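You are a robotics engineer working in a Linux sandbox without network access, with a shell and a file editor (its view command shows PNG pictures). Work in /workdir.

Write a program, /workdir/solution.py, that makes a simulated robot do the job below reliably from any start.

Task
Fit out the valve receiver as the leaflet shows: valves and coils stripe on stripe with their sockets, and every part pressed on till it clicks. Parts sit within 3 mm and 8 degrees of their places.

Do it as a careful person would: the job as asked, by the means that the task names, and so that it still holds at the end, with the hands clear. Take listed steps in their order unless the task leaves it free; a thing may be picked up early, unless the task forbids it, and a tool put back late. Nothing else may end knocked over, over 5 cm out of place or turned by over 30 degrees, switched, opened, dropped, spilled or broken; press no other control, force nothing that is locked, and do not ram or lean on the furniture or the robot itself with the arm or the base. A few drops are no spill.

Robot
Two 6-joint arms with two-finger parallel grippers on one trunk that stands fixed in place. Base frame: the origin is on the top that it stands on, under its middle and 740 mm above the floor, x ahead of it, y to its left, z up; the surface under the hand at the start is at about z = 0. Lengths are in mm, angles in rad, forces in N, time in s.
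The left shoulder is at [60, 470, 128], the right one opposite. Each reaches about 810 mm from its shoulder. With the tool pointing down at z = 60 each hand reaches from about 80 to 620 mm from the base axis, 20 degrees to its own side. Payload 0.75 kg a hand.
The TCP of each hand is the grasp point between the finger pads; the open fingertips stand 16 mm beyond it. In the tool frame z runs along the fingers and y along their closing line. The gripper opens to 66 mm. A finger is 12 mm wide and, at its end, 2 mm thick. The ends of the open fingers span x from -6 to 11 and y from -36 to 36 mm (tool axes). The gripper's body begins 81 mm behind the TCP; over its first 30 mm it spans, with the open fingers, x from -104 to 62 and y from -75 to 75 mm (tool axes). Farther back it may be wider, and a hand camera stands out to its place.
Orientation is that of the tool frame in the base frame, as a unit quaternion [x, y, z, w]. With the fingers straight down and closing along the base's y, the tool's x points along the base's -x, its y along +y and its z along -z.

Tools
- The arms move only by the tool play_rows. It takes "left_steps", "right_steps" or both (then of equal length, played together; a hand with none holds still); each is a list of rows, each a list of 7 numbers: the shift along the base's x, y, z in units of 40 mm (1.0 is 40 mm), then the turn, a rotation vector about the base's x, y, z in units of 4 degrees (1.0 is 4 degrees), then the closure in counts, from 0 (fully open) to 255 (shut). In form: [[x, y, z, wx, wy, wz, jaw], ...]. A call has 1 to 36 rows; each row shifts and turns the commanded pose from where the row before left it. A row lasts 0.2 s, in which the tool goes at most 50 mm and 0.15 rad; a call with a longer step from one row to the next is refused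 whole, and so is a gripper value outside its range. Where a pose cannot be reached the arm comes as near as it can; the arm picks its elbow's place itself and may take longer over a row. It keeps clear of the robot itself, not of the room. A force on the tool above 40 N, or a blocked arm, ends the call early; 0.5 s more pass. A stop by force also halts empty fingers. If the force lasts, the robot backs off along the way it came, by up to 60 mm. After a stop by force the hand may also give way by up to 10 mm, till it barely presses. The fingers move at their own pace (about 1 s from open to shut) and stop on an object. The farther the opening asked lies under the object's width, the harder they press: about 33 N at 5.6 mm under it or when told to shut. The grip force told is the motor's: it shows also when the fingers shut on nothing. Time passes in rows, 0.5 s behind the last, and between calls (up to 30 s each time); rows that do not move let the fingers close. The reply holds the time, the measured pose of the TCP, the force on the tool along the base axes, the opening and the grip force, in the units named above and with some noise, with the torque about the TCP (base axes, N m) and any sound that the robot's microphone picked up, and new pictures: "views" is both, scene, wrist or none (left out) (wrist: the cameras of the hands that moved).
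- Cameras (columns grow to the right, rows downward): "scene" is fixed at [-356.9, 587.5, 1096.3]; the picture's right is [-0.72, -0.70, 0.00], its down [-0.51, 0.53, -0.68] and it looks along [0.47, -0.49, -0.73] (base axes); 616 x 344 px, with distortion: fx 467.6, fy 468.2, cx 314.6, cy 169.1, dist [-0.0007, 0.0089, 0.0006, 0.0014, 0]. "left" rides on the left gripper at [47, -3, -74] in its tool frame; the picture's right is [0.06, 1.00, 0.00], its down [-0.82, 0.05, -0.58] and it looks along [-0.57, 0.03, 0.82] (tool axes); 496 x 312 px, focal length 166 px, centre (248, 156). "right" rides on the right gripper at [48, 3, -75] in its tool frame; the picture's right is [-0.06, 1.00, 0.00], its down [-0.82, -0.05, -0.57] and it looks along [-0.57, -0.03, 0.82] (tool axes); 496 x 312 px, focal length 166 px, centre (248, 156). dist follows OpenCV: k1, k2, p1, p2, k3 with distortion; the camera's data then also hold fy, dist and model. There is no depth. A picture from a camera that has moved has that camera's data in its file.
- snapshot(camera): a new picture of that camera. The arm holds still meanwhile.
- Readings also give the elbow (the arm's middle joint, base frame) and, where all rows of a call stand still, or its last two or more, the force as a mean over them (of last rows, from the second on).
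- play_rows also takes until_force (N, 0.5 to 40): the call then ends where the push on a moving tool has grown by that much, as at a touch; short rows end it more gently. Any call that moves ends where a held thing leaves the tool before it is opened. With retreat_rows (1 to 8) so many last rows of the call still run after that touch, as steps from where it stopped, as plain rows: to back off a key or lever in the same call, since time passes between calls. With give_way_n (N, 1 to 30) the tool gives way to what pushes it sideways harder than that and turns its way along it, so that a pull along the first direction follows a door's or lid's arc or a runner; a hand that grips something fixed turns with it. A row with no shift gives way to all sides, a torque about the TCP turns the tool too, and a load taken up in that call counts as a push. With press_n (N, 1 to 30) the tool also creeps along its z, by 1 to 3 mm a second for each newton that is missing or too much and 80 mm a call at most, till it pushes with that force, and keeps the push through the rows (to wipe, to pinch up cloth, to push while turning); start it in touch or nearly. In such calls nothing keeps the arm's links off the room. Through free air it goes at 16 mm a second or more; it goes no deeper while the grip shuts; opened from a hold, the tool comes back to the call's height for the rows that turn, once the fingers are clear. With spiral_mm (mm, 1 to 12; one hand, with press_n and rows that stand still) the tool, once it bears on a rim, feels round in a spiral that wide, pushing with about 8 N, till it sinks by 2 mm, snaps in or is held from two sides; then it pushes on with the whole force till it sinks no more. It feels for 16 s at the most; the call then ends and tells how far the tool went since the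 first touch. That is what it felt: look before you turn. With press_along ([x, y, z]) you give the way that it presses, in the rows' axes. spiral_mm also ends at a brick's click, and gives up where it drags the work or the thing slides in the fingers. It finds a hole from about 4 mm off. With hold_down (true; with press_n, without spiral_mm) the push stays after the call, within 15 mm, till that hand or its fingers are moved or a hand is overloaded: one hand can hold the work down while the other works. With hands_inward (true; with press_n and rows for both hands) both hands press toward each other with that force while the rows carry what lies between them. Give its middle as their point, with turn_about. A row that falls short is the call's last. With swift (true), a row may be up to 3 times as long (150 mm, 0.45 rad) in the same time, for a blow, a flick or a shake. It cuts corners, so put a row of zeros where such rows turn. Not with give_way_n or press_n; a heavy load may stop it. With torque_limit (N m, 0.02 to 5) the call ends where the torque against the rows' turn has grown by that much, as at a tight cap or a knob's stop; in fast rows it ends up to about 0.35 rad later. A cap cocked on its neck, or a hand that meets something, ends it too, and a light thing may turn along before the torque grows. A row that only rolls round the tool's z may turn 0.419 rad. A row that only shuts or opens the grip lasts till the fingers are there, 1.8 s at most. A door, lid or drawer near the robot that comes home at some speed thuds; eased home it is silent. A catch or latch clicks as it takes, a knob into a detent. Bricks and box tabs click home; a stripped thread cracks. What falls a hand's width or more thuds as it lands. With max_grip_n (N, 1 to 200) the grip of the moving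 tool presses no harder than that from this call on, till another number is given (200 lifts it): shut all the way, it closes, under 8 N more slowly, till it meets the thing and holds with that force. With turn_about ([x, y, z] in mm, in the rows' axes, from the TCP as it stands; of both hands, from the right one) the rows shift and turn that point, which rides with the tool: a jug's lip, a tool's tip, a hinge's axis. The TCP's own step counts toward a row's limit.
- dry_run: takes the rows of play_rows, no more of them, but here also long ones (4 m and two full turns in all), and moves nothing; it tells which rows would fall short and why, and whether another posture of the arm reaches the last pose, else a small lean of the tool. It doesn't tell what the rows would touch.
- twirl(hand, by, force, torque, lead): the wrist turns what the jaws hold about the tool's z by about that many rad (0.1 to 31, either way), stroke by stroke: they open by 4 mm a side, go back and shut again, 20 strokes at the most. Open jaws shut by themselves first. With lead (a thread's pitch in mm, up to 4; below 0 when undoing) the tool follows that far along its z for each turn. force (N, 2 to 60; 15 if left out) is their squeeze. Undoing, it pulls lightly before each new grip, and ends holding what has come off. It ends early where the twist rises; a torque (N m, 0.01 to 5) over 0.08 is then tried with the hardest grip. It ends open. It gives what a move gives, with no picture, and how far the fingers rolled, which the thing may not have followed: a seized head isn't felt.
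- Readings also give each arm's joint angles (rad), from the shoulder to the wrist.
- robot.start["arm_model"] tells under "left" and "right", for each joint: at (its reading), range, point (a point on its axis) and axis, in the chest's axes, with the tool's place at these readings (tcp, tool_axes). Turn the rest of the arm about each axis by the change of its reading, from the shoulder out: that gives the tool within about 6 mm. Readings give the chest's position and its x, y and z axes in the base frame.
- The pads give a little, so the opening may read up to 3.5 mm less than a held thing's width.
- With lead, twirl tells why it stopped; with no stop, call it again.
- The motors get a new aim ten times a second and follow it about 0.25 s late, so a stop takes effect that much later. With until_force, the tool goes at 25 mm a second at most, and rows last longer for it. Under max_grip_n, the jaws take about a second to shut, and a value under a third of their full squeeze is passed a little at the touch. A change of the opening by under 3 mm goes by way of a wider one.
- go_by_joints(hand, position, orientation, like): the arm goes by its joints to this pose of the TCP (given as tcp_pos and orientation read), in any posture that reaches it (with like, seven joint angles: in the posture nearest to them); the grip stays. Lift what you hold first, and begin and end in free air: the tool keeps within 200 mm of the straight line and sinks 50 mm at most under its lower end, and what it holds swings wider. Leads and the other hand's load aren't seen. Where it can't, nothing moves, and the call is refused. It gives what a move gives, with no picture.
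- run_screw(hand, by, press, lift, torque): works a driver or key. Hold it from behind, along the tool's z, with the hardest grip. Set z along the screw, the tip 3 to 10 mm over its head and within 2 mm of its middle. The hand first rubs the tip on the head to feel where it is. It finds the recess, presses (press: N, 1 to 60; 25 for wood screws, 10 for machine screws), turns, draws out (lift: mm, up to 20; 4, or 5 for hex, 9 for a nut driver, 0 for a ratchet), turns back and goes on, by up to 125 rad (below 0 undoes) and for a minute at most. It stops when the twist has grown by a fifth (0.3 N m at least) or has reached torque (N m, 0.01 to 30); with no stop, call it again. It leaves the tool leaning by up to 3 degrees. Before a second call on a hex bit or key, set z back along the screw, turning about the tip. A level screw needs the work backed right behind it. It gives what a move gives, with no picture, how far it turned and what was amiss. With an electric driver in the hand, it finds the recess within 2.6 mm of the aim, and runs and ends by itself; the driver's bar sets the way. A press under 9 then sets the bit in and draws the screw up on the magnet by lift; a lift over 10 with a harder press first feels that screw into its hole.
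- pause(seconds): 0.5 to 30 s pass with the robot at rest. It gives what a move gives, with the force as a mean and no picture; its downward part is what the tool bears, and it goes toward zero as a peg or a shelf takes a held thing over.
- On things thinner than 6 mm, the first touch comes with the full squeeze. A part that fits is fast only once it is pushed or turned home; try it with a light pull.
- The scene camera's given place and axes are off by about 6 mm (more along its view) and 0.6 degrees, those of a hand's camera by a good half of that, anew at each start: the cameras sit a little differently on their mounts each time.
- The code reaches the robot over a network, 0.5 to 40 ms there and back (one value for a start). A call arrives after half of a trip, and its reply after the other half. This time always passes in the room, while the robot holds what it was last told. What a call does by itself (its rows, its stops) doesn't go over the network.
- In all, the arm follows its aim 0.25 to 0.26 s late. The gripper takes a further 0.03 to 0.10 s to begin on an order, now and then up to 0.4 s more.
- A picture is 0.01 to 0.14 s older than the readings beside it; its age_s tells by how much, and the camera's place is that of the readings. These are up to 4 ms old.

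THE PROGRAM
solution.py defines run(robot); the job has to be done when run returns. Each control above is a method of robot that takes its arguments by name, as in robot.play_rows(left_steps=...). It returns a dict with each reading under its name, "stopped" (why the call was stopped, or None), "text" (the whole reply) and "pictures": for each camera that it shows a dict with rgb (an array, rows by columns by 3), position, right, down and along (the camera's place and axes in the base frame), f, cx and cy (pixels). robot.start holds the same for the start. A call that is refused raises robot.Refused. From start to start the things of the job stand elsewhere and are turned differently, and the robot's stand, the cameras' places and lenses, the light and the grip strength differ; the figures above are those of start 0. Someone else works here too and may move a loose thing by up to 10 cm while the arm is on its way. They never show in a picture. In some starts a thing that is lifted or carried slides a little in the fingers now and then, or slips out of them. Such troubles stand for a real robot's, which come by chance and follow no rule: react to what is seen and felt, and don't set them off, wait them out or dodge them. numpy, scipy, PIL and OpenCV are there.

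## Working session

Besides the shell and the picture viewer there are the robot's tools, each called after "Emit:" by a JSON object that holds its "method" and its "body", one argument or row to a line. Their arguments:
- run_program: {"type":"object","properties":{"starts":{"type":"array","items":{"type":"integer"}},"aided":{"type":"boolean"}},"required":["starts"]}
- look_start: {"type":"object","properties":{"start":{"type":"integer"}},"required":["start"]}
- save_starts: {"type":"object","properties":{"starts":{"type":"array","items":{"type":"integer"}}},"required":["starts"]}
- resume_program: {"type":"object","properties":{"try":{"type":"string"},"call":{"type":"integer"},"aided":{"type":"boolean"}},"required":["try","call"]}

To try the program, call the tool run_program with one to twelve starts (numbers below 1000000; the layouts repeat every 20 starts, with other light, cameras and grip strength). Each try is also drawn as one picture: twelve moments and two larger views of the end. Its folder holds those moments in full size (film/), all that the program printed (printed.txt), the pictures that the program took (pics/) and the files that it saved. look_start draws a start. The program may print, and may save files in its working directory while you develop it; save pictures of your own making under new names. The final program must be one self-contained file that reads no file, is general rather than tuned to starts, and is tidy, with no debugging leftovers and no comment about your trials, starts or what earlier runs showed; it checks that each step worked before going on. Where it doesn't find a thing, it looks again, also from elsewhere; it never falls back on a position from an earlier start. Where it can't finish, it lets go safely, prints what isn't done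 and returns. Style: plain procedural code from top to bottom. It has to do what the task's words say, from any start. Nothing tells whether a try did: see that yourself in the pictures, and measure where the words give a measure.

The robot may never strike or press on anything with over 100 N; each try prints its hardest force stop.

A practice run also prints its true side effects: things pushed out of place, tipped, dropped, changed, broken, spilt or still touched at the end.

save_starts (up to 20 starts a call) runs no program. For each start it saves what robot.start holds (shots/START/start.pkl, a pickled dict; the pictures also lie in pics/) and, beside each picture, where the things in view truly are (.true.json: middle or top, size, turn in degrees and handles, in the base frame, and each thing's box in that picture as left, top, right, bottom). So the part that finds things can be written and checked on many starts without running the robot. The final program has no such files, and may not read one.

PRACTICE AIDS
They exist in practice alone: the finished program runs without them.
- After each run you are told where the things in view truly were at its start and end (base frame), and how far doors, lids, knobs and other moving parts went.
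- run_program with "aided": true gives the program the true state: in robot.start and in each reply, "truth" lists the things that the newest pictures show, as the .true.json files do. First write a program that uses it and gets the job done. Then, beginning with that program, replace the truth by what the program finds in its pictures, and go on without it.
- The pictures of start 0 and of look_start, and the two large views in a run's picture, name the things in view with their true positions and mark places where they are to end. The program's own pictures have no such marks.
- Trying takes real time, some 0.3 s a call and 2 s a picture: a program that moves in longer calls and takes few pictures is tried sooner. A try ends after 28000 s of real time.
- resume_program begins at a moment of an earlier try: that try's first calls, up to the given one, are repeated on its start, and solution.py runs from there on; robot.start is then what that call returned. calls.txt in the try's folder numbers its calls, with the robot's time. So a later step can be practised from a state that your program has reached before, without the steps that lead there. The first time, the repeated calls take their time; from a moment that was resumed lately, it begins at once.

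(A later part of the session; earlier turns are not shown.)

```bash
cd /workdir/runs; wc -l 014_*/notes.txt; ls -la 014_start2; cut -c1-170 014_start2/notes.txt | head -230
```

```text
   997 014_start0/notes.txt
   537 014_start19/notes.txt
   621 014_start2/notes.txt
   240 014_start9/notes.txt
  2395 total
total 42788
drwxr-xr-x  4 agent agent     4096 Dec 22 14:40 .
drwxr-xr-x 22 agent agent     4096 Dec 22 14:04 ..
-rw-r--r--  1 agent agent    15958 Jan  1  1970 calls.txt
drwxr-xr-x  2 agent agent     4096 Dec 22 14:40 film
-rw-r--r--  1 agent agent  1374279 Jan  1  1970 film.png
-rw-r--r--  1 agent agent    35154 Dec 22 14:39 notes.txt
drwxr-xr-x  2 agent agent    20480 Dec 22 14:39 pics
-rw-r--r--  1 agent agent       91 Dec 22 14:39 printed.txt
-rw-r--r--  1 agent agent    79050 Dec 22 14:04 solution.py
-rw-r--r--  1 agent agent 22572632 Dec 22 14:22 views0.pkl
-rw-r--r--  1 agent agent 19678708 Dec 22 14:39 views1.pkl
31 51 survey [0.44 0.44 0.37 0.45 0.43 0.46 0.38 0.47 0.44 0.16 0.50 0.48 0.47 0.38]
31 51 found small valve [305.00 188.00 24.00] 71.00 91 dy 0 [0.4 0.2 0.2 0.2] [1.1 1.0 -0.1] stripe 0.60 -151.30
31 51 found small valve [227.00 119.00 24.00] 104.00 92 dy 0 [0.3 0.2 0.2 0.2] [-0.1 1.1 -0.4] stripe 0.17 356.00
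31 51 found tall valve [512.00 -55.00 30.00] 97.00 84 dy 90 [0.1 0.2 0.2 0.2] [0.8 0.9 -0.9] stripe 0.47 149.11
31 51 found black metal valve [176.00 -136.00 42.00] -115.00 0 dy 0 [0.3 0.3 0.3 0.4] [-1.4 -1.1 2.1] stripe 0.90 -2.76
31 51 found red coil [236.00 -180.00 24.00] -88.00 91 dy 0 [0.2 0.0 0.4 0.3] [-0.8 -0.4 1.5] stripe 0.38 -135.50
31 51 found green coil [420.00 -402.00 16.00] 15.00 89 dy 0 [0.3 0.3 0.1 0.1] [0.4 -2.7 0.8] stripe 0.08 33.00
31 51 found blue crystal [247.00 -80.00 14.00] -46.00 90 dy 0 [0.1 0.2 0.3 0.2] [-1.1 -1.0 0.6] stripe 0.00 0.00
31 51 found yellow crystal [535.00 -301.00 20.00] 95.00 2 dy 0 [0.2 0.1 0.1 0.0] [1.4 -1.7 0.0] stripe 0.00 0.00
31 51 found screening can [472.00 191.00 56.00] -90.00 0 dy 0 [0.4 0.4 0.2 0.0] [-1.0 1.2 -0.1] stripe 0.00 0.00
31 51 found fluted knob [230.00 54.00 20.00] 1.00 0 dy 0 [0.1 0.6 0.0 0.4] [-1.4 0.1 1.2] stripe 0.00 0.00
31 51 found screening can [406.00 127.00 56.00] 66.00 0 dy 0 [0.2 0.5 0.2 0.1] [0.2 1.2 -0.8] stripe 0.00 0.00
31 51 found fluted knob [197.00 221.00 15.00] 13.00 20 dy 0 [0.2 0.1 0.1 0.1] [0.2 1.5 -0.3] stripe 0.00 0.00
31 51 early
31 51 choice tall valve 29.21 left (507,-5,39 h84 l-40 r0) 91.77
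33 58 seen 0.21 [-1.1 1.5 2.9] [-0.3 0.2 -1.9] stripe 0.33 149.30
35 60 pick open 50.50 share 0.25 pose [519.9 -107.8 24.1] [-0.12 0.98 0.14]
36 62 swoop [-2.9 -1.9 -2.3] [-0.1 -0.4 -0.1]
37 64 swoop [-0.2 -1.6 3.6] [-0.5 -0.6 -0.1]
38 66 shut 29.20 expected 29.50
40 67    true held [2.4 -7.7 0.1] 22.00 86
40 67 grip 0.14 29.20 [72.5 0.0 79.2] [-0.68 -0.00 -0.74] stripe 0.11
40 67 target 14.18 False [140.0 40.0 0.0] [0.00 0.00 1.00]
43 77    true held [1.1 -0.5 -7.6] 162.00 3
43 77 carried 0.00 0.15 [72.5 0.0 79.2] [-0.68 -0.00 -0.74] stripe 0.03
44 79 swoop [-1.3 -0.6 -8.6] [-0.2 0.1 -0.3]
45 80 sink [-0.2 -0.5 -8.4]
45 80 down [-0.4 0.9 6.9] [0.2 0.3 0.7]
47 83 STEP 0 small valve
47 83 choice small valve 16.95 left (216,119,29 h24 l-30 r0) 19.40
49 92 seen 0.32 [1.3 1.1 -0.9] [0.0 -0.3 -0.5] stripe 0.76 175.15
49 92 choice small valve 14.52 left (246,126,27 h24 l-30 r0) 48.40
51 96 seen 0.27 [1.0 0.2 1.7] [-0.1 0.5 0.1] stripe 0.94 176.30
53 97 pick open 62.96 share 0.21 pose [189.0 113.4 23.1] [0.98 0.18 0.10]
54 100 swoop [1.1 1.6 -9.3] [-0.0 -0.3 0.1]
55 101 swoop [-0.8 -0.5 -4.3] [-0.0 0.0 0.0]
56 103 sink [-0.4 -0.4 -0.7]
57 104 shut 27.10 expected 28
59 106    true held [-2.1 -1.3 -1.4] 114.00 92
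59 106 grip 0.19 27.10 [50.2 -0.0 33.4] [-0.88 0.00 -0.47] stripe 0.81
59 106 target 8.09 True [432.6 53.4 61.0] [0.00 0.00 1.00]
61 110    true held [-1.3 -1.1 -3.8] 37.00 9
61 110 carried 0.00 0.19 [50.2 -0.0 33.4] [-0.88 0.00 -0.47] stripe 0.64
63 113    true held [0.8 -1.3 -4.0] -13.00 10
63 113 hover 0.38 0.22 [52.7 1.8 30.1] [-0.93 -0.03 -0.37] 0.22
64 114 swoop [15.1 -11.0 -25.4] [-9.5 5.5 -129.2]
65 115 swoop [15.3 -11.7 -28.1] [-9.7 5.2 -129.1]
66 116 swoop [15.2 -12.0 -31.1] [-9.5 5.3 -129.0]
67 119 swoop [14.1 -13.4 -54.7] [-9.3 5.7 -128.4]
68 122 swoop [0.9 -9.2 -66.7] [-2.2 -2.7 -45.8]
68 122 slide [-1.4 4.2 82.0] [-9.90 5.70 -1.80]
69 124 sink [3.0 -9.1 -8.3]
70 125 sink [2.6 -8.1 -8.0]
71 126 wiggle [-1.4 -2.7 11.2] [-2.1 2.7 45.6] [11.30 -7.00 11.10] 1.87 []
72 128 wiggle [-1.5 -2.7 11.2] [-2.6 3.0 45.5] [10.70 -6.00 15.00] 7.81 []
73 130 wiggle [-1.7 -2.6 11.3] [-4.1 2.5 45.5] [11.00 -7.10 17.30] 13.89 []
74 131 wiggle [-1.6 -1.7 10.8] [-4.1 2.7 46.2] [10.00 -6.00 21.00] 19.44 []
76 132    true held [-1.2 -1.1 -1.2] -98.00 2
76 132 pressed [] 0.26 [-0.6 -1.1 11.2] [0.02 0.04 1.00]
78 134    true held [-1.2 -1.1 -1.7] -102.00 3
78 134 hover 0.29 0.28 [52.3 1.7 29.6] [-0.93 -0.03 -0.36] 0.14
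79 135 swoop [4.7 -10.9 -8.0] [-2.4 -2.5 -46.1]
80 136 swoop [6.2 -9.6 -10.1] [-3.2 -2.7 -46.3]
81 137 swoop [9.4 -9.7 -36.9] [-2.5 -2.3 -47.0]
82 137 swoop [10.5 -9.3 -47.9] [-2.6 -2.3 -47.4]
83 138 swoop [11.6 -8.9 -58.7] [-2.4 -2.5 -47.8]
83 138 slide [-12.3 3.6 74.1] [14.20 -7.70 0.60]
84 140 sink [14.9 -9.8 -17.0]
85 141 sink [14.5 -9.4 -7.1]
86 142 sink [14.0 -8.7 -7.1]
87 144 wiggle [-13.8 0.4 13.8] [-1.8 2.6 47.7] [5.50 -3.00 17.20] 5.40 []
88 145 wiggle [-14.3 1.0 14.1] [-2.7 2.5 47.9] [6.10 -1.20 18.50] 11.65 []
89 147 wiggle [-14.0 0.8 14.1] [-3.6 2.5 48.1] [6.40 -1.30 23.10] 17.65 []
91 148    true held [-1.1 -0.6 -0.8] -100.00 3
91 148 pressed [] 0.27 [-13.7 2.1 14.6] [0.05 0.01 1.00]
93 149    true held [-1.1 -1.6 -1.2] -104.00 3
93 149 hover 0.31 0.27 [52.3 0.5 28.9] [-0.94 -0.01 -0.35] 0.15
94 150 swoop [12.9 -10.7 -5.9] [-2.8 -1.7 -45.6]
95 151 swoop [15.3 -11.0 -25.7] [-2.9 -2.1 -46.2]
96 152 swoop [17.0 -10.6 -35.3] [-3.2 -2.2 -46.5]
97 153 swoop [18.1 -10.9 -47.5] [-2.9 -1.9 -46.8]
98 154 swoop [20.0 -11.3 -60.8] [-2.8 -1.8 -47.2]
98 154 slide [-20.4 6.8 76.0] [10.30 -7.00 -1.00]
99 155 sink [22.6 -12.0 -18.0]
100 156 sink [21.7 -10.6 -3.7]
101 158 wiggle [-22.9 3.1 10.6] [-0.5 2.1 47.1] [7.40 -1.40 12.40] 5.80 []
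102 160 wiggle [-23.9 2.7 10.5] [-1.7 1.9 47.3] [5.80 -2.20 14.90] 11.67 []
103 161 wiggle [-27.8 3.4 -0.4] [-1.3 1.7 46.8] [6.00 -1.70 12.80] 6.80 []
104 163 wiggle [-27.8 3.1 -0.6] [-2.0 1.8 46.7] [5.20 -1.40 14.50] 12.57 []
105 164 wiggle [-30.1 2.6 -1.6] [-2.8 1.7 46.6] [1.80 -1.30 18.80] 17.59 []
107 165    true held [0.3 -0.2 -0.9] -104.00 4
107 165 pressed [] 0.31 [-24.4 6.2 -0.7] [-0.04 -0.04 1.00]
109 168 STEP 1 small valve
109 168 choice small valve 20.58 left (333,179,29 h-19 l-9 r0) 63.76
112 174 seen 0.00 [0.0 0.0 0.0] [0.0 0.0 0.0] stripe 0.60 -151.30
112 174 LOST small valve [267.5 202.7 24.6]
122 196 found small valve [305.00 188.00 24.00] 71.00 91 dy 0 [0.3 0.4 0.0 0.4] [0.8 1.9 1.0] stripe 0.02 348.00
122 196 choice small valve 20.22 left (333,180,31 h-19 l-8 r0) 63.76
124 200 seen 0.26 [-0.2 -0.3 1.4] [0.7 1.9 -0.0] stripe 1.32 -177.52
124 200 choice small valve 20.63 left (319,184,31 h-19 l1 r0) 52.63
126 203 seen 0.33 [-0.2 1.2 -2.1] [-0.7 -2.0 -0.4] stripe 1.23 -176.82
128 204 pick open 60.00 share 0.30 pose [267.3 203.2 24.0] [0.94 -0.33 -0.01]
129 206 swoop [-0.5 -0.8 -11.3] [0.1 0.2 -0.2]
130 207 sink [-0.4 -0.2 1.3]
131 209 shut 25.50 expected 28
133 210    true held [-0.6 -1.8 1.4] 71.00 91
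133 210 grip 0.19 25.50 [56.2 0.2 1.9] [-1.00 -0.00 0.07] stripe 0.20
133 210 target 20.64 False [311.0 160.0 24.0] [-1.00 0.00 0.00]
135 215    true held [0.5 -2.1 1.0] -90.00 89
135 215 carried 0.20 0.26 [56.1 -0.2 -0.0] [-1.00 0.00 0.08] stripe 0.05
136 217 swoop [0.5 -0.1 -11.9] [0.0 0.1 0.0]
137 218 sink [0.8 -0.4 -1.6]
137 218 down [-0.8 0.4 0.3] [-0.1 -0.2 0.1]
139 221 choice small valve 12.99 left (263,160,28 h180 l-38 r0) 33.86
141 225 seen 0.29 [-0.3 0.1 1.5] [-0.0 0.5 0.1] stripe 0.06 0.00
143 226 pick open 60.00 share 0.30 pose [308.4 160.8 27.2] [-1.00 -0.01 -0.03]
144 228 swoop [-2.9 3.7 -11.6] [0.6 -0.0 -0.1]
145 230 swoop [0.4 -1.4 -3.2] [0.1 -0.0 0.0]
146 232 sink [0.6 -1.1 -1.4]
147 233 sink [0.6 -1.4 0.6]
148 235 shut 25.40 expected 28
150 236    true held [2.4 -1.8 -0.7] -89.00 92
150 236 grip 0.20 25.40 [36.6 -0.3 31.5] [-0.80 0.01 -0.61] stripe 0.12
150 236 target 12.37 False [260.0 150.0 9.0] [0.00 0.00 1.00]
152 241    true held [-0.4 -3.4 -2.6] -28.00 1
152 241 carried 0.19 0.25 [35.9 -0.2 33.0] [-0.78 0.01 -0.62] stripe 0.15
153 243 swoop [0.8 -0.2 -5.3] [0.2 0.0 -0.4]
154 245 sink [0.6 0.2 -3.3]
155 246 sink [0.1 0.6 -3.2]
156 247 sink [-0.2 1.9 -3.0]
156 247 down [-0.6 -2.6 1.6] [-0.8 1.0 1.5]
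158 250 choice small valve 2.43 right (258,146,45 h59 l22 r0) 20.22
161 260 seen 0.05 [0.0 0.0 0.0] [0.0 0.0 0.0] stripe 0.15 359.00
161 260 LOST small valve [259.4 147.4 9.0]
172 288 found small valve [174.00 175.00 15.00] 111.00 92 dy 180 [0.1 0.3 0.4 0.2] [-2.4 1.3 0.2] stripe 1.64 -147.81
172 288 choice small valve 11.86 left (165,175,19 h-158 l-39 r15) 33.86
174 294 seen 0.33 [0.2 -0.2 -0.6] [-0.1 0.3 0.3] stripe 3.19 -148.83
176 295 pick open 46.00 share 0.30 pose [211.2 191.5 15.6] [-0.93 -0.38 -0.01]
177 297 swoop [-0.3 0.1 -9.0] [0.1 0.2 -0.2]
178 299 sink [-0.3 -0.8 -0.4]
179 300 shut 29.50 expected 28
181 301    true held [-0.2 -1.4 0.4] 111.00 91
181 301 grip 0.27 29.50 [32.1 0.5 31.8] [-0.78 -0.01 -0.62] stripe 3.86
181 301 target 6.79 True [432.6 -76.2 61.0] [0.00 0.00 1.00]
181 301 target 15.12 False [130.0 190.0 0.0] [0.00 0.00 1.00]
183 307    true held [-0.1 -1.4 -2.6] 105.00 1
183 307 carried 0.00 0.31 [31.6 0.3 32.5] [-0.78 -0.01 -0.63] stripe 2.90
184 309 swoop [-0.3 0.2 -7.4] [0.0 -0.1 -0.6]
185 310 sink [0.6 1.3 -4.0]
186 311 sink [1.0 1.9 -3.8]
186 311 down [-1.5 -2.1 2.4] [-0.1 0.7 1.3]
188 314 choice small valve 5.00 left (132,187,33 h179 l42 r0) 18.77
190 317 seen 0.28 [-0.6 0.1 -0.4] [-0.6 0.9 -0.0] stripe 3.81 -149.40
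192 318 pick open 62.00 share 0.26 pose [123.8 187.9 0.4] [0.10 0.01 1.00]
193 320 swoop [-0.3 -0.9 -14.7] [0.8 0.4 -0.4]
194 322 swoop [-2.0 0.2 -2.7] [-0.1 0.4 -0.2]
195 324 swoop [1.5 0.9 -4.4] [0.1 -0.3 0.1]
196 325 sink [2.0 0.9 0.1]
197 327 shut 29.50 expected 30
199 328    true held [2.0 -2.2 -0.1] 106.00 1
199 328 grip 0.22 29.50 [21.6 -0.4 25.2] [-0.68 0.01 -0.74] stripe 3.28
199 328 target 5.31 True [432.6 -76.2 61.0] [0.00 0.00 1.00]
202 337    true held [-1.4 -1.3 -1.6] -90.00 6
202 337 carried 0.27 0.30 [22.4 -0.2 23.3] [-0.70 0.00 -0.71] stripe 3.03
204 339    true held [-1.3 -1.7 -1.9] -91.00 3
204 339 hover 0.28 0.30 [23.0 -0.3 22.4] [-0.72 0.00 -0.69] 3.10
205 342 swoop [-1.1 0.7 -15.8] [0.4 0.4 0.2]
206 343 swoop [0.5 -0.6 -9.9] [0.5 0.5 -0.4]
207 345 sink [0.6 -0.8 -7.4]
208 346 sink [-0.6 -1.0 -3.8]
209 346 !! play_rows None snap
209 348 wiggle [-0.3 0.1 1.9] [-1.1 -1.4 -1.3] [5.50 -2.90 -2.70] -2.88 [snap]
211 348    true held [1.1 -2.2 -2.5] -88.00 0
211 348 pressed [snap] 0.29 [-0.5 1.6 2.3] [-0.00 0.01 1.00]
213 352 STEP 2 screening can
213 352 choice screening can 1.97 left (469,194,75 h-60 l32 r0) 50.03
215 358 seen 0.60 [0.3 3.3 -2.0] [1.8 0.8 -0.0] stripe 0.00 0.00
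217 360 pick open 66.00 share 0.49 pose [471.1 194.9 7.5] [0.02 -0.02 1.00]
218 362 swoop [0.1 0.5 -9.3] [-0.0 -0.2 0.0]
219 363 sink [0.1 -0.1 -0.5]
220 365 shut 39.30 expected 42
222 366    true held [1.5 -3.4 3.4] -82.00 1
222 366 grip 0.60 37.80 [27.6 -0.1 57.1] [-0.46 0.00 -0.89] stripe 0.00
222 366 target 2.48 True [432.6 53.4 59.0] [0.00 0.00 1.00]
224 369    true held [0.6 -2.5 -0.8] -37.00 3
224 369 carried 0.45 0.65 [27.8 -0.2 57.2] [-0.46 -0.00 -0.89] stripe 0.00
226 371    true held [1.2 -2.2 -0.0] -37.00 2
226 371 hover 0.45 0.62 [27.8 -0.2 57.2] [-0.46 -0.00 -0.89] 0.00
227 373 swoop [-0.2 -0.4 -11.0] [0.1 -0.0 -0.1]
228 375 slide [-0.8 -0.7 69.1] [5.80 -7.40 1.60]
229 376 slide [-2.1 1.5 40.0] [0.70 -0.40 2.60]
230 377 slide [1.4 1.6 20.4] [-0.80 4.00 -0.70]
231 379 sink [0.2 -1.4 -2.2]
232 379 !! play_rows None snap
232 380 wiggle [-2.0 0.6 1.0] [-0.4 -0.3 -0.6] [2.60 -1.90 -4.10] -3.19 [snap]
234 381    true held [1.0 -1.6 -0.1] -37.00 0
234 381 pressed [snap] 0.62 [-0.3 0.7 0.6] [-0.04 0.01 1.00]
236 384 STEP 3 screening can
236 384 choice screening can 3.60 left (408,131,73 h-129 l42 r0) 49.77
238 391 seen 0.55 [-0.1 2.0 -0.7] [1.4 -0.7 -0.0] stripe 0.00 0.00
240 392 pick open 66.00 share 0.47 pose [406.7 130.4 9.1] [-0.02 -0.02 1.00]
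241 394 swoop [-1.9 0.6 -20.9] [0.4 1.2 -0.5]
242 396 swoop [1.2 1.3 -4.2] [-0.2 0.1 -0.1]
243 397 sink [1.2 1.3 0.5]
244 399 shut 38.00 expected 42
246 401    true held [0.6 -1.1 1.2] 71.00 1
246 401 grip 0.48 38.00 [40.1 -0.3 49.2] [-0.63 0.01 -0.78] stripe 0.00
246 401 target 11.93 False [260.0 150.0 9.0] [0.00 0.00 1.00]
248 403    true held [-1.3 -1.5 -0.7] 4.00 1
248 403 carried 0.00 0.64 [40.2 -0.4 49.3] [-0.63 0.01 -0.78] stripe 0.00
249 405 swoop [-1.7 -1.5 -9.5] [0.0 0.2 -0.1]
250 407 sink [-1.6 -1.5 -2.1]
251 408 sink [-2.2 -1.5 -2.0]
252 409 sink [-2.4 -1.9 -1.7]
252 409 down [2.5 1.8 0.2] [-0.1 -0.0 0.2]
254 412 choice screening can 1.63 right (261,149,74 h75 l32 r0) 50.03
257 423 seen 0.56 [-2.4 -1.0 0.7] [-0.9 0.7 0.0] stripe 0.00 0.00
259 425 pick open 66.00 share 0.47 pose [260.2 150.9 9.6] [0.01 0.01 1.00]
260 427 swoop [-0.8 -0.3 -7.9] [0.3 -0.1 0.2]
261 428 sink [-0.7 -1.5 -0.8]
262 430 shut 38.20 expected 42
264 431    true held [2.1 -0.5 2.4] 5.00 0
264 431 grip 0.57 38.20 [32.1 -0.3 52.2] [-0.53 0.00 -0.85] stripe 0.00
264 431 target 2.51 True [432.6 -76.2 59.0] [0.00 0.00 1.00]
266 434    true held [1.0 1.0 -2.3] -40.00 2
266 434 carried 0.43 0.57 [32.1 -0.2 52.5] [-0.53 -0.00 -0.85] stripe 0.00
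268 436    true held [-0.1 0.8 -2.0] -39.00 1
268 436 hover 0.46 0.53 [32.1 -0.3 52.6] [-0.53 0.00 -0.85] 0.00
269 438 swoop [1.9 -1.0 -10.0] [-0.2 0.2 -0.0]
270 440 swoop [-0.2 1.4 -7.1] [-0.3 0.0 0.2]
```

```bash
cd /workdir/runs; tail -n +231 014_start2/notes.txt | grep -v -E ' (swoop|sink|carried|pick open) ' | cut -c1-130 | sed 's/\.00//g' | awk '!/true held/ || (NR%2==0)' | head -260
```

```text
274 447 slide [1.8 -3.2 58.3] [1.20 1.50 2.30]
275 449 slide [0.2 -1.9 26.0] [0.80 0.40 1.50]
277 451 wiggle [-1.6 -1.4 3.1] [0.1 -0.2 -0.3] [1.10 1.40 2.40] 0.11 []
278 451 !! play_rows None snap
278 453 wiggle [0.8 0.6 1.4] [0.8 -1.2 -0.3] [5.80 6.60 9.60] 4.42 [snap]
280 454    true held [0.5 -0.2 -0.5] -36 0
280 454 pressed [snap] 0.56 [-0.3 -0.0 0.1] [-0.03 -0.02 1]
282 457 STEP 4 red coil
282 457 choice red coil 28.15 right (244,-181,30 h-177 l-27 r-14) 19.40
284 464 seen 0.29 [-1.4 3.3 -1.4] [0.1 -1.6 -0.3] stripe 0.39 -135.18
290 472 shut 29.50 expected 30
292 473    true held [0.4 -1.9 0.5] -88 90
292 473 grip 0.24 29.50 [24.6 -0.9 17.7] [-0.90 0.02 -0.43] stripe 1.45
292 473 target 24.13 False [510.0 -380.0 0.0] [0 0 1]
298 486 down [0.7 1.4 1.3] [0.9 0.2 -0.6]
300 489 choice red coil 8.94 right (510,-377,65 h-75 l22 r0) 49.22
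303 501 seen 0.47 [-1.5 -6.0 1.6] [-2.3 -0.3 0.0] stripe 0.65 -2.41
308 507 shut 27.80 expected 30
310 508    true held [0.1 2.4 1.1] -165 0
310 508 grip 0.33 27.80 [22.9 -0.7 59.0] [-0.36 0 -0.93] stripe 2.07
310 508 target 11.85 True [432.6 -11.4 61.0] [0 0 1]
314 515    true held [2.4 0.7 -1.5] -89 2
314 515 hover 0.36 0.36 [23.0 -0.5 59.1] [-0.36 0.01 -0.93] 2.76
318 522 wiggle [-0.6 -0.4 3.1] [0.2 -0.7 -0.1] [7.70 10.50 1.70] 4.70 []
319 522 !! play_rows None snap
319 523 wiggle [-1.5 -0.3 2.3] [1.0 -1.0 -0.1] [8.20 12.70 6.30] 9.89 [snap]
320 523 !! play_rows None pop
321 524    true held [2.6 1.3 -0.8] -89 2
321 524 pressed [snap pop] 0.29 [-0.0 0.1 14.3] [-0.03 -0.02 1]
323 527 STEP 5 green coil
323 527 choice green coil 15.90 right (430,-435,22 h-74 l-18 r-14) 63.40
325 532 seen 0.12 [0.0 0.0 0.0] [0.0 0.0 0.0] stripe 0.08 33
325 532 LOST green coil [410.0 -366.1 17.0]
334 552 found green coil [420 -402 16] 15 89 dy 0 [0.2 0.1 0.2 0.3] [-0.3 -2.2 0.5] stripe 0.23 0
334 552 choice green coil 16.14 right (429,-434,22 h-74 l-17 r-15) 63.40
336 556 seen 0.36 [0.4 -1.4 -2.9] [-2.9 -0.8 -0.5] stripe 0.61 175.13
336 556 choice green coil 13.67 right (422,-396,19 h-48 l-44 r0) 18.77
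338 561 seen 0.31 [0.2 -1.3 0.5] [1.8 0.4 -0.5] stripe 0.75 176.27
347 574 shut 29.30 expected 30
349 575    true held [-3.1 4.9 2.0] 37 88
349 575 grip 0.27 29.20 [19.9 0.8 31.2] [-0.64 -0.05 -0.77] stripe 0.78
349 575 target 4.24 True [374.1 21.0 61.0] [0 0 1]
351 581 target 12.50 False [510.0 -380.0 0.0] [0 0 1]
357 592 down [5.9 3.4 1.6] [-0.7 -0.9 1.3]
359 595 choice green coil 2.83 right (516,-377,36 h149 l22 r0) 20.22
362 604 seen 0.03 [0.0 0.0 0.0] [0.0 0.0 0.0] stripe 0 1
362 604 LOST green coil [515.9 -376.6 0.0]
372 627 found green coil [438 -394 16] -138 89 dy 0 [0.3 0.4 0.2 0.3] [-0.4 -2.8 0.6] stripe 0.48 163.09
372 627 choice green coil 5.52 right (443,-402,21 h136 l-37 r0) 18.86
374 634 seen 0.31 [0.5 1.3 -1.0] [-0.1 -0.1 -1.1] stripe 0.14 1
374 634 choice green coil 13.27 right (424,-381,21 h135 l-27 r0) 48.40
376 636 seen 0.35 [0.0 2.1 -0.5] [0.6 0.6 1.3] stripe 0.01 0
381 642 shut 28.40 expected 30
383 643    true held [-1.1 0.4 1.2] -136 89
383 643 grip 0.26 28.40 [49.2 -0.9 34.9] [-0.88 0.01 -0.47] stripe 0.12
383 643 target 11.89 False [510.0 -380.0 0.0] [0 0 1]
387 652 down [-1.1 1.2 0.5] [0.4 -0.2 0.7]
389 654 choice green coil 1.62 right (508,-377,36 h-59 l22 r0) 20.22
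392 664 seen 0 [0.0 0.0 0.0] [0.0 0.0 0.0] stripe 0.09 357
392 664 LOST green coil [508.9 -378.8 0.0]
401 685 found green coil [687 -649 16] 117 89 dy 0 [0.2 0.3 0.0 0.0] [0.8 -0.3 1.7] stripe 0.40 81.14
401 685 choice green coil 27.22 right (670,-655,26 h21 l33 r0) 26.88
402 685 !! play_rows stopped in row 14 (right hand): the force on the tool passed its limit at 40 N (the readings are from after t
402 689 choice green coil 29.33 right (672,-652,25 h21 l19 r-14) 25.60
404 692 seen 0.37 [-0.9 0.8 0.1] [-0.1 0.8 -7.7] stripe 0.40 81.14
408 696 !! play_rows stopped in row 5 (right hand): the arm was blocked (hand on something outside); the commanded pose is now the
409 698 choice green coil 30.76 right (666,-657,23 h13 l48 r0) 27.23
411 702 seen 0.21 [0.4 3.0 -1.4] [0.7 -2.8 -0.2] stripe 0.40 79.91
412 702 !! play_rows stopped in row 1 (right hand): the arm was blocked (hand on something outside); the commanded pose is now the
412 702 choice green coil 32.05 right (665,-653,19 h-167 l-13 r14) 24.53
414 711 seen 0.37 [-4.7 -0.2 0.7] [-0.6 3.2 -2.0] stripe 0.40 79.91
419 716 !! play_rows stopped in row 4 (right hand): the arm was blocked (hand on something outside); the commanded pose is now the
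420 718 choice green coil 35.79 right (668,-653,22 h10 l18 r0) 25.60
422 726 !! play_rows stopped in row 4 (right hand): the force on the tool passed its limit at 40 N (the readings are from after th
422 728 choice green coil 36.60 right (663,-657,23 h10 l48 r15) 27.23
423 728 !! play_rows stopped in row 17 (right hand): the arm was blocked (hand on something outside); the commanded pose is now th
423 733 choice green coil 37.69 right (670,-649,20 h10 l4 r-29) 23.63
425 738 seen 0.16 [0.0 0.0 0.0] [0.0 0.0 0.0] stripe 0.40 79.91
425 738 LOST green coil [644.9 -658.3 14.0]
428 741 !! play_rows stopped in row 3 (right hand): the force on the tool passed its limit at 40 N (the readings are from after th
434 762 found green coil [682 -640 16] -172 89 dy 270 [0.3 0.3 0.2] [-0.8 -3.4 0.1] stripe 0.17 57
434 762 STEP 6 tall valve
434 762 choice tall valve 9.04 right (143,38,79 h-29 l0 r0) 63
436 768 seen 0.08 [0.0 0.0 0.0] [0.0 0.0 0.0] stripe 0.03 341
436 768 LOST tall valve [139.6 40.9 0.0]
445 790 found tall valve [184 3 21] 106 84 dy 270 [0.2 0.2 0.3 0.3] [-1.7 -0.5 0.8] stripe 0.13 22
445 790 choice tall valve 12.37 left (186,-12,29 h-74 l-11 r0) 63.40
447 795 seen 0.20 [-0.1 1.2 2.1] [1.0 0.3 0.1] stripe 0.09 8
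453 803 shut 42.80 expected 45
455 804 grip 0.24 42.80 [67.0 -0.2 25.6] [-0.95 -0 -0.31] stripe 0.25
455 804 target 12.51 False [260.0 150.0 9.0] [0 0 1]
457 810    true held [-0.8 -3.6 -1.1] 45 3
461 816 down [-3.4 0.1 0.9] [-0.0 1.3 1.1]
463 818 choice tall valve 3.03 left (258,148,43 h149 l32 r0) 19.03
465 823 seen 0.25 [-1.8 -1.7 1.9] [0.5 1.5 0.0] stripe 0.72 91.62
465 823 choice tall valve 6.53 right (256,145,45 h105 l32 r1) 19.03
468 834 seen 0.24 [-0.7 0.4 -0.1] [2.0 -0.7 -0.1] stripe 1.36 91.20
470 836 LOST tall valve [254.1 148.7 10.8]
481 866 found tall valve [255 147 65] 46 0 dy 0 [0.2 0.2 0.0 0.2] [-0.6 0.6 0.7] stripe 0.52 0.02
481 866 choice tall valve 6.39 right (255,144,44 h105 l31 r0) 19.03
483 871 seen 0.25 [0.4 0.7 0.4] [2.9 0.8 -0.0] stripe 1.14 -0.05
489 880 shut 32 expected 33
491 881 grip 0.10 32 [14.2 0.0 30.0] [-0.53 -0 -0.85] stripe 1.63
491 881 target 3.53 True [371.9 -49.8 61.0] [0 0 1]
493 886    true held [2.3 -0.5 0.3] -70 10
495 887 hover 0.52 0.09 [14.2 0.0 30.0] [-0.53 -0 -0.85] 1.72
500 891 slide [-14.1 26.2 138.5] [1 1.50 -2.70]
502 894 wiggle [-16.3 22.7 0.1] [-4.8 9.4 24.6] [3 10.10 0.90] 0.70 []
503 896 wiggle [-17.6 23.0 0.2] [-4.3 8.7 24.8] [3.60 8.30 3.70] 6.81 []
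504 897 wiggle [-19.6 22.1 0.5] [-3.9 8.4 24.8] [1.50 5.70 2.60] 13.13 []
505 899 wiggle [-19.5 22.3 0.1] [-3.5 7.7 25.4] [2 7 9.30] 18.74 []
507 900    true held [3.7 -0.0 1.4] -68 10
507 900 pressed [] 0.15 [-15.6 22.3 8.9] [0.13 0.10 0.99]
510 906    true held [2.8 -0.9 2.5] -90 2
510 906 hover 0.39 0.12 [14.2 0.0 30.0] [-0.53 -0 -0.85] 2.55
518 920 wiggle [-1.0 0.8 0.4] [0.3 -0.7 0.4] [1.50 8 8.40] -0.90 []
519 921 wiggle [-1.2 1.1 0.2] [0.9 -1.0 0.7] [2.40 8.40 11.50] 4.96 []
520 923 wiggle [-1.4 1.5 -0.0] [1.6 -1.6 1.0] [1.10 7 15.10] 10.72 []
521 924 wiggle [-2.0 2.0 -0.3] [2.4 -2.3 1.1] [1.70 7 18.80] 16.46 []
522 926 wiggle [-2.2 2.4 -0.5] [2.8 -2.8 1.4] [2.10 8.40 21.80] 22.21 []
524 927 pressed [] 0.09 [-2.8 1.6 -1.1] [-0.02 -0.02 1]
526 930 STEP 7 black metal valve
526 930 choice black metal valve 4.50 right (171,-136,36 h-9 l31 r0) 19.03
528 936 seen 0.31 [-0.2 0.7 -1.5] [0.2 1.4 0.0] stripe 2.03 -1.52
533 942 shut 29.90 expected 30.30
535 943 grip 0.43 29.90 [12.8 -0.3 32.7] [-0.46 0.01 -0.89] stripe 3.30
535 943 target 4.70 True [365.8 -120.7 61.0] [0 0 1]
537 946    true held [-2.8 -1.0 0.9] -89 5
539 948 hover 0.38 0.41 [12.9 -0.4 32.6] [-0.46 0.01 -0.89] 3.11
543 955 wiggle [4.3 0.9 5.5] [1.0 -1.0 -0.7] [6.40 6.30 4.70] 1.06 []
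544 957 wiggle [3.0 0.6 0.9] [1.1 -1.0 -0.3] [6.20 7.30 4.10] 2.50 []
545 958 wiggle [3.2 0.8 -0.7] [1.3 -1.7 0.1] [4.30 8.20 11.30] 6.85 []
546 960 wiggle [3.1 0.8 -0.7] [1.8 -2.3 0.4] [5.10 5.80 14.40] 12.91 []
547 961 wiggle [3.2 1.0 -0.5] [2.1 -2.7 1.0] [0.80 2.40 24.30] 19.07 []
549 962    true held [-3.0 -0.9 1.3] -90 2
549 962 pressed [] 0.53 [1.8 0.5 -1.4] [-0.04 -0.03 1]
551 965 STEP 8 yellow crystal
551 965 choice yellow crystal 2.93 right (536,-303,45 h3 l19 r1) 28.22
553 968 seen 0.08 [0.0 0.0 0.0] [0.0 0.0 0.0] stripe 0 0
553 968 LOST yellow crystal [535.5 -302.3 0.5]
563 989 found yellow crystal [522 -301 14] 91 90 dy 180 [0.2 0.1 0.2 0.2] [0.6 -2.5 0.5] stripe 0 0
563 989 choice yellow crystal 5.20 right (509,-304,26 h-177 l-18 r0) 23.56
565 995 seen 0.27 [0.4 0.1 0.1] [0.0 -0.2 -0.1] stripe 0 0
573 1006 shut 19.60 expected 21
575 1006    true held [-3.6 2.0 1.9] 91 89
575 1006 grip 0.33 19.60 [19.8 0.4 23.4] [-0.95 -0.02 -0.31] stripe 0
575 1006 target 5.03 True [311.2 -80.3 62.3] [0 0 1]
580 1019    true held [-4.7 -1.5 -3.0] -90 3
580 1019 hover 0.19 0.25 [20.4 0.7 22.6] [-0.94 -0.01 -0.33] 0
586 1028 !! play_rows None snap
586 1029 wiggle [1.7 1.7 1.8] [0.6 -0.8 -0.3] [-0.60 5 8.90] 4.34 [snap]
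588 1030    true held [-0.6 -1.2 -2.6] -90 1
588 1030 pressed [snap] 0.38 [6.8 0.8 2.6] [-0.05 -0.01 1]
590 1033 STEP 9 blue crystal
590 1033 choice blue crystal 5.05 right (234,-91,26 h-135 l-28 r0) 23.80
593 1042 seen 0.29 [-1.0 -0.1 -0.5] [1.2 -2.1 -1.3] stripe 0 0
602 1054 choice blue crystal 12.37 right (236,-86,22 h-136 l-42 r1) 17.39
604 1056 seen 0.40 [-0.9 -1.9 -0.1] [0.6 1.7 0.3] stripe 0 0
612 1066 shut 19.50 expected 21
614 1068    true held [0.3 -0.7 -0.7] -45 90
614 1068 grip 0.40 19.50 [13.3 -0.2 28.7] [-0.81 0 -0.59] stripe 0
614 1068 target 3.10 True [311.2 -23.6 62.3] [0 0 1]
619 1078    true held [-4.2 -0.3 -1.6] 90 12
619 1078 hover 0.33 0.30 [11.9 -0.7 30.6] [-0.77 0.01 -0.64] 0
625 1088 wiggle [3.4 3.6 9.4] [1.5 -1.9 0.8] [-1.50 1.90 17.20] 5.97 []
626 1089 wiggle [4.2 4.5 9.5] [1.8 -2.6 1.1] [-1.30 0.60 23.60] 12.04 []
627 1091 wiggle [4.8 5.1 9.4] [2.2 -2.9 1.4] [-0.10 3.50 26.50] 17.96 []
629 1092 pressed [] 0.40 [6.2 5.5 10.0] [-0.15 -0.02 0.99]
632 1095 hover 0.37 0.35 [10.2 0.2 31.6] [-0.68 -0 -0.73] 0
636 1101 wiggle [4.3 4.4 9.4] [1.3 -2.1 0.7] [-1.40 1.30 18.70] 5.92 []
637 1103 wiggle [4.8 4.3 9.5] [2.0 -2.8 0.6] [-1.30 2.20 24.50] 12.01 []
638 1104 wiggle [4.9 4.3 9.6] [2.4 -3.4 1.1] [-1 3.30 30.20] 18.09 []
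640 1105    true held [-4.3 -1.1 -0.9] 91 0
640 1105 pressed [] 0.39 [3.8 4.2 9.5] [-0.02 -0.02 1]
643 1108    true held [-4.5 -0.6 -0.8] 89 1
643 1108 hover 0.40 0.29 [10.2 0.2 31.5] [-0.68 -0 -0.73] 0
648 1117 wiggle [4.7 3.9 9.4] [1.5 -2.0 0.5] [-0.40 2.40 16.70] 5.97 []
649 1118 wiggle [4.9 3.7 9.6] [2.1 -2.6 0.9] [-0.40 2.20 23.20] 12.14 []
650 1120 wiggle [5.1 3.7 9.5] [2.1 -3.1 1.1] [-1.30 2.60 28.90] 18.04 []
652 1121 pressed [] 0.43 [4.5 3.8 9.3] [-0.02 -0.01 1]
653 1122 target 15.10 False [193.8 -273.8 5.0] [-0.71 0.71 0]
655 1128    true held [1.3 0.3 3.4] -136 92
657 1131 down [0.2 -1.3 -0.1] [-0.4 0.1 0.1]
659 1133 choice blue crystal 1.97 right (167,-248,15 h135 l-38 r0) 24.39
661 1134 seen 0.46 [-1.3 -0.4 -2.8] [2.0 2.1 -2.1] stripe 0 0
667 1141 STEP 10 fluted knob
667 1141 choice fluted knob 0.24 left (197,219,27 h-77 l2 r0) 7.22
670 1149 seen 0.25 [-2.6 1.5 0.0] [-0.5 -0.5 -0.1] stripe 0 0
675 1155 shut 29 expected 30
677 1156    true held [-0.0 -2.8 -1.0] 13 7
677 1156 grip 0.41 29 [3.3 -0.1 22.0] [0.02 -0.01 -1] stripe 0
677 1156 target 2.32 True [315.3 49.3 64.0] [0 0 1]
681 1160    true held [-0.4 -2.2 -3.6] 31 4
681 1160 hover 0.40 0.35 [3.2 0.1 22.1] [0.02 -0.03 -1] 0
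687 1171 wiggle [-4.0 -0.6 17.8] [-1.7 -1.0 -0.5] [-1.90 2.40 18.80] 0.92 []
688 1172 wiggle [-3.5 -1.1 14.6] [-2.1 -1.2 -0.7] [0 0.30 22.80] 3.70 []
689 1174 wiggle [-2.9 0.1 8.3] [-2.4 -1.5 -0.7] [-1.40 0.40 21] 3.46 []
690 1176 wiggle [-1.2 1.7 -1.4] [-2.3 -1.2 -0.4] [3.30 -4.70 16.90] -0.26 []
691 1177 wiggle [-0.8 1.4 -2.3] [-3.0 -1.8 -0.3] [5.80 -7.10 21] 4.86 []
692 1179 wiggle [-1.7 2.1 -6.4] [-3.5 -2.0 -0.1] [5.70 -9 22.80] 6.71 []
694 1180    true held [0.1 0.6 16.6] 51 34
694 1180 pressed [] 0.53 [0.6 0.8 9.5] [-0.23 0.40 0.89]
697 1184    true held [-0.1 -2.9 0.8] 55 10
697 1184 hover 0.50 0.44 [-0.9 0.6 3.1] [0.51 -0.03 -0.86] 0
702 1188 slide [-1.5 4.3 53.5] [7.50 -12.60 1]
704 1189 !! play_rows stopped in row 4 (left hand): the force on the tool passed its limit at 40 N (the readings are from after th
706 1193 wiggle [10.5 -15.9 21.9] [-16.2 -9.1 -0.2] [4.30 -8.50 12.10] 3.53 [snap]
708 1194 pressed [snap] 0.63 [11.1 -17.4 22.9] [-0.19 0.34 0.92]
710 1197 STEP 11 fluted knob
710 1197 choice fluted knob 0.76 right (228,53,34 h60 l20 r0) 7.22
713 1205 seen 0.53 [-0.3 1.2 -0.9] [2.6 -1.2 -0.0] stripe 0 0
719 1213 shut 27.50 expected 30
721 1214 grip 0.64 27.50 [6.9 -0.1 20.3] [-0.38 0 -0.93] stripe 0
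721 1214 target 1.50 True [315.3 -165.3 64.0] [0 0 1]
723 1217    true held [-1.4 -0.2 -0.9] -61 1
725 1219 hover 0.47 0.63 [7.3 0.0 19.9] [-0.38 -0 -0.92] 0
728 1224 wiggle [0.6 -0.0 2.5] [0.2 -0.5 -0.1] [1.60 2.10 6.30] -1.26 []
729 1224 !! play_rows None snap
729 1226 wiggle [1.6 0.3 1.2] [0.8 -1.3 0.1] [3.50 6.30 9.20] 3.44 [snap]
731 1226    true held [-1.3 0.6 -0.9] -64 0
731 1226 pressed [snap] 0.65 [1.3 0.6 1.7] [0.01 -0.01 1]
734 1231 END
```

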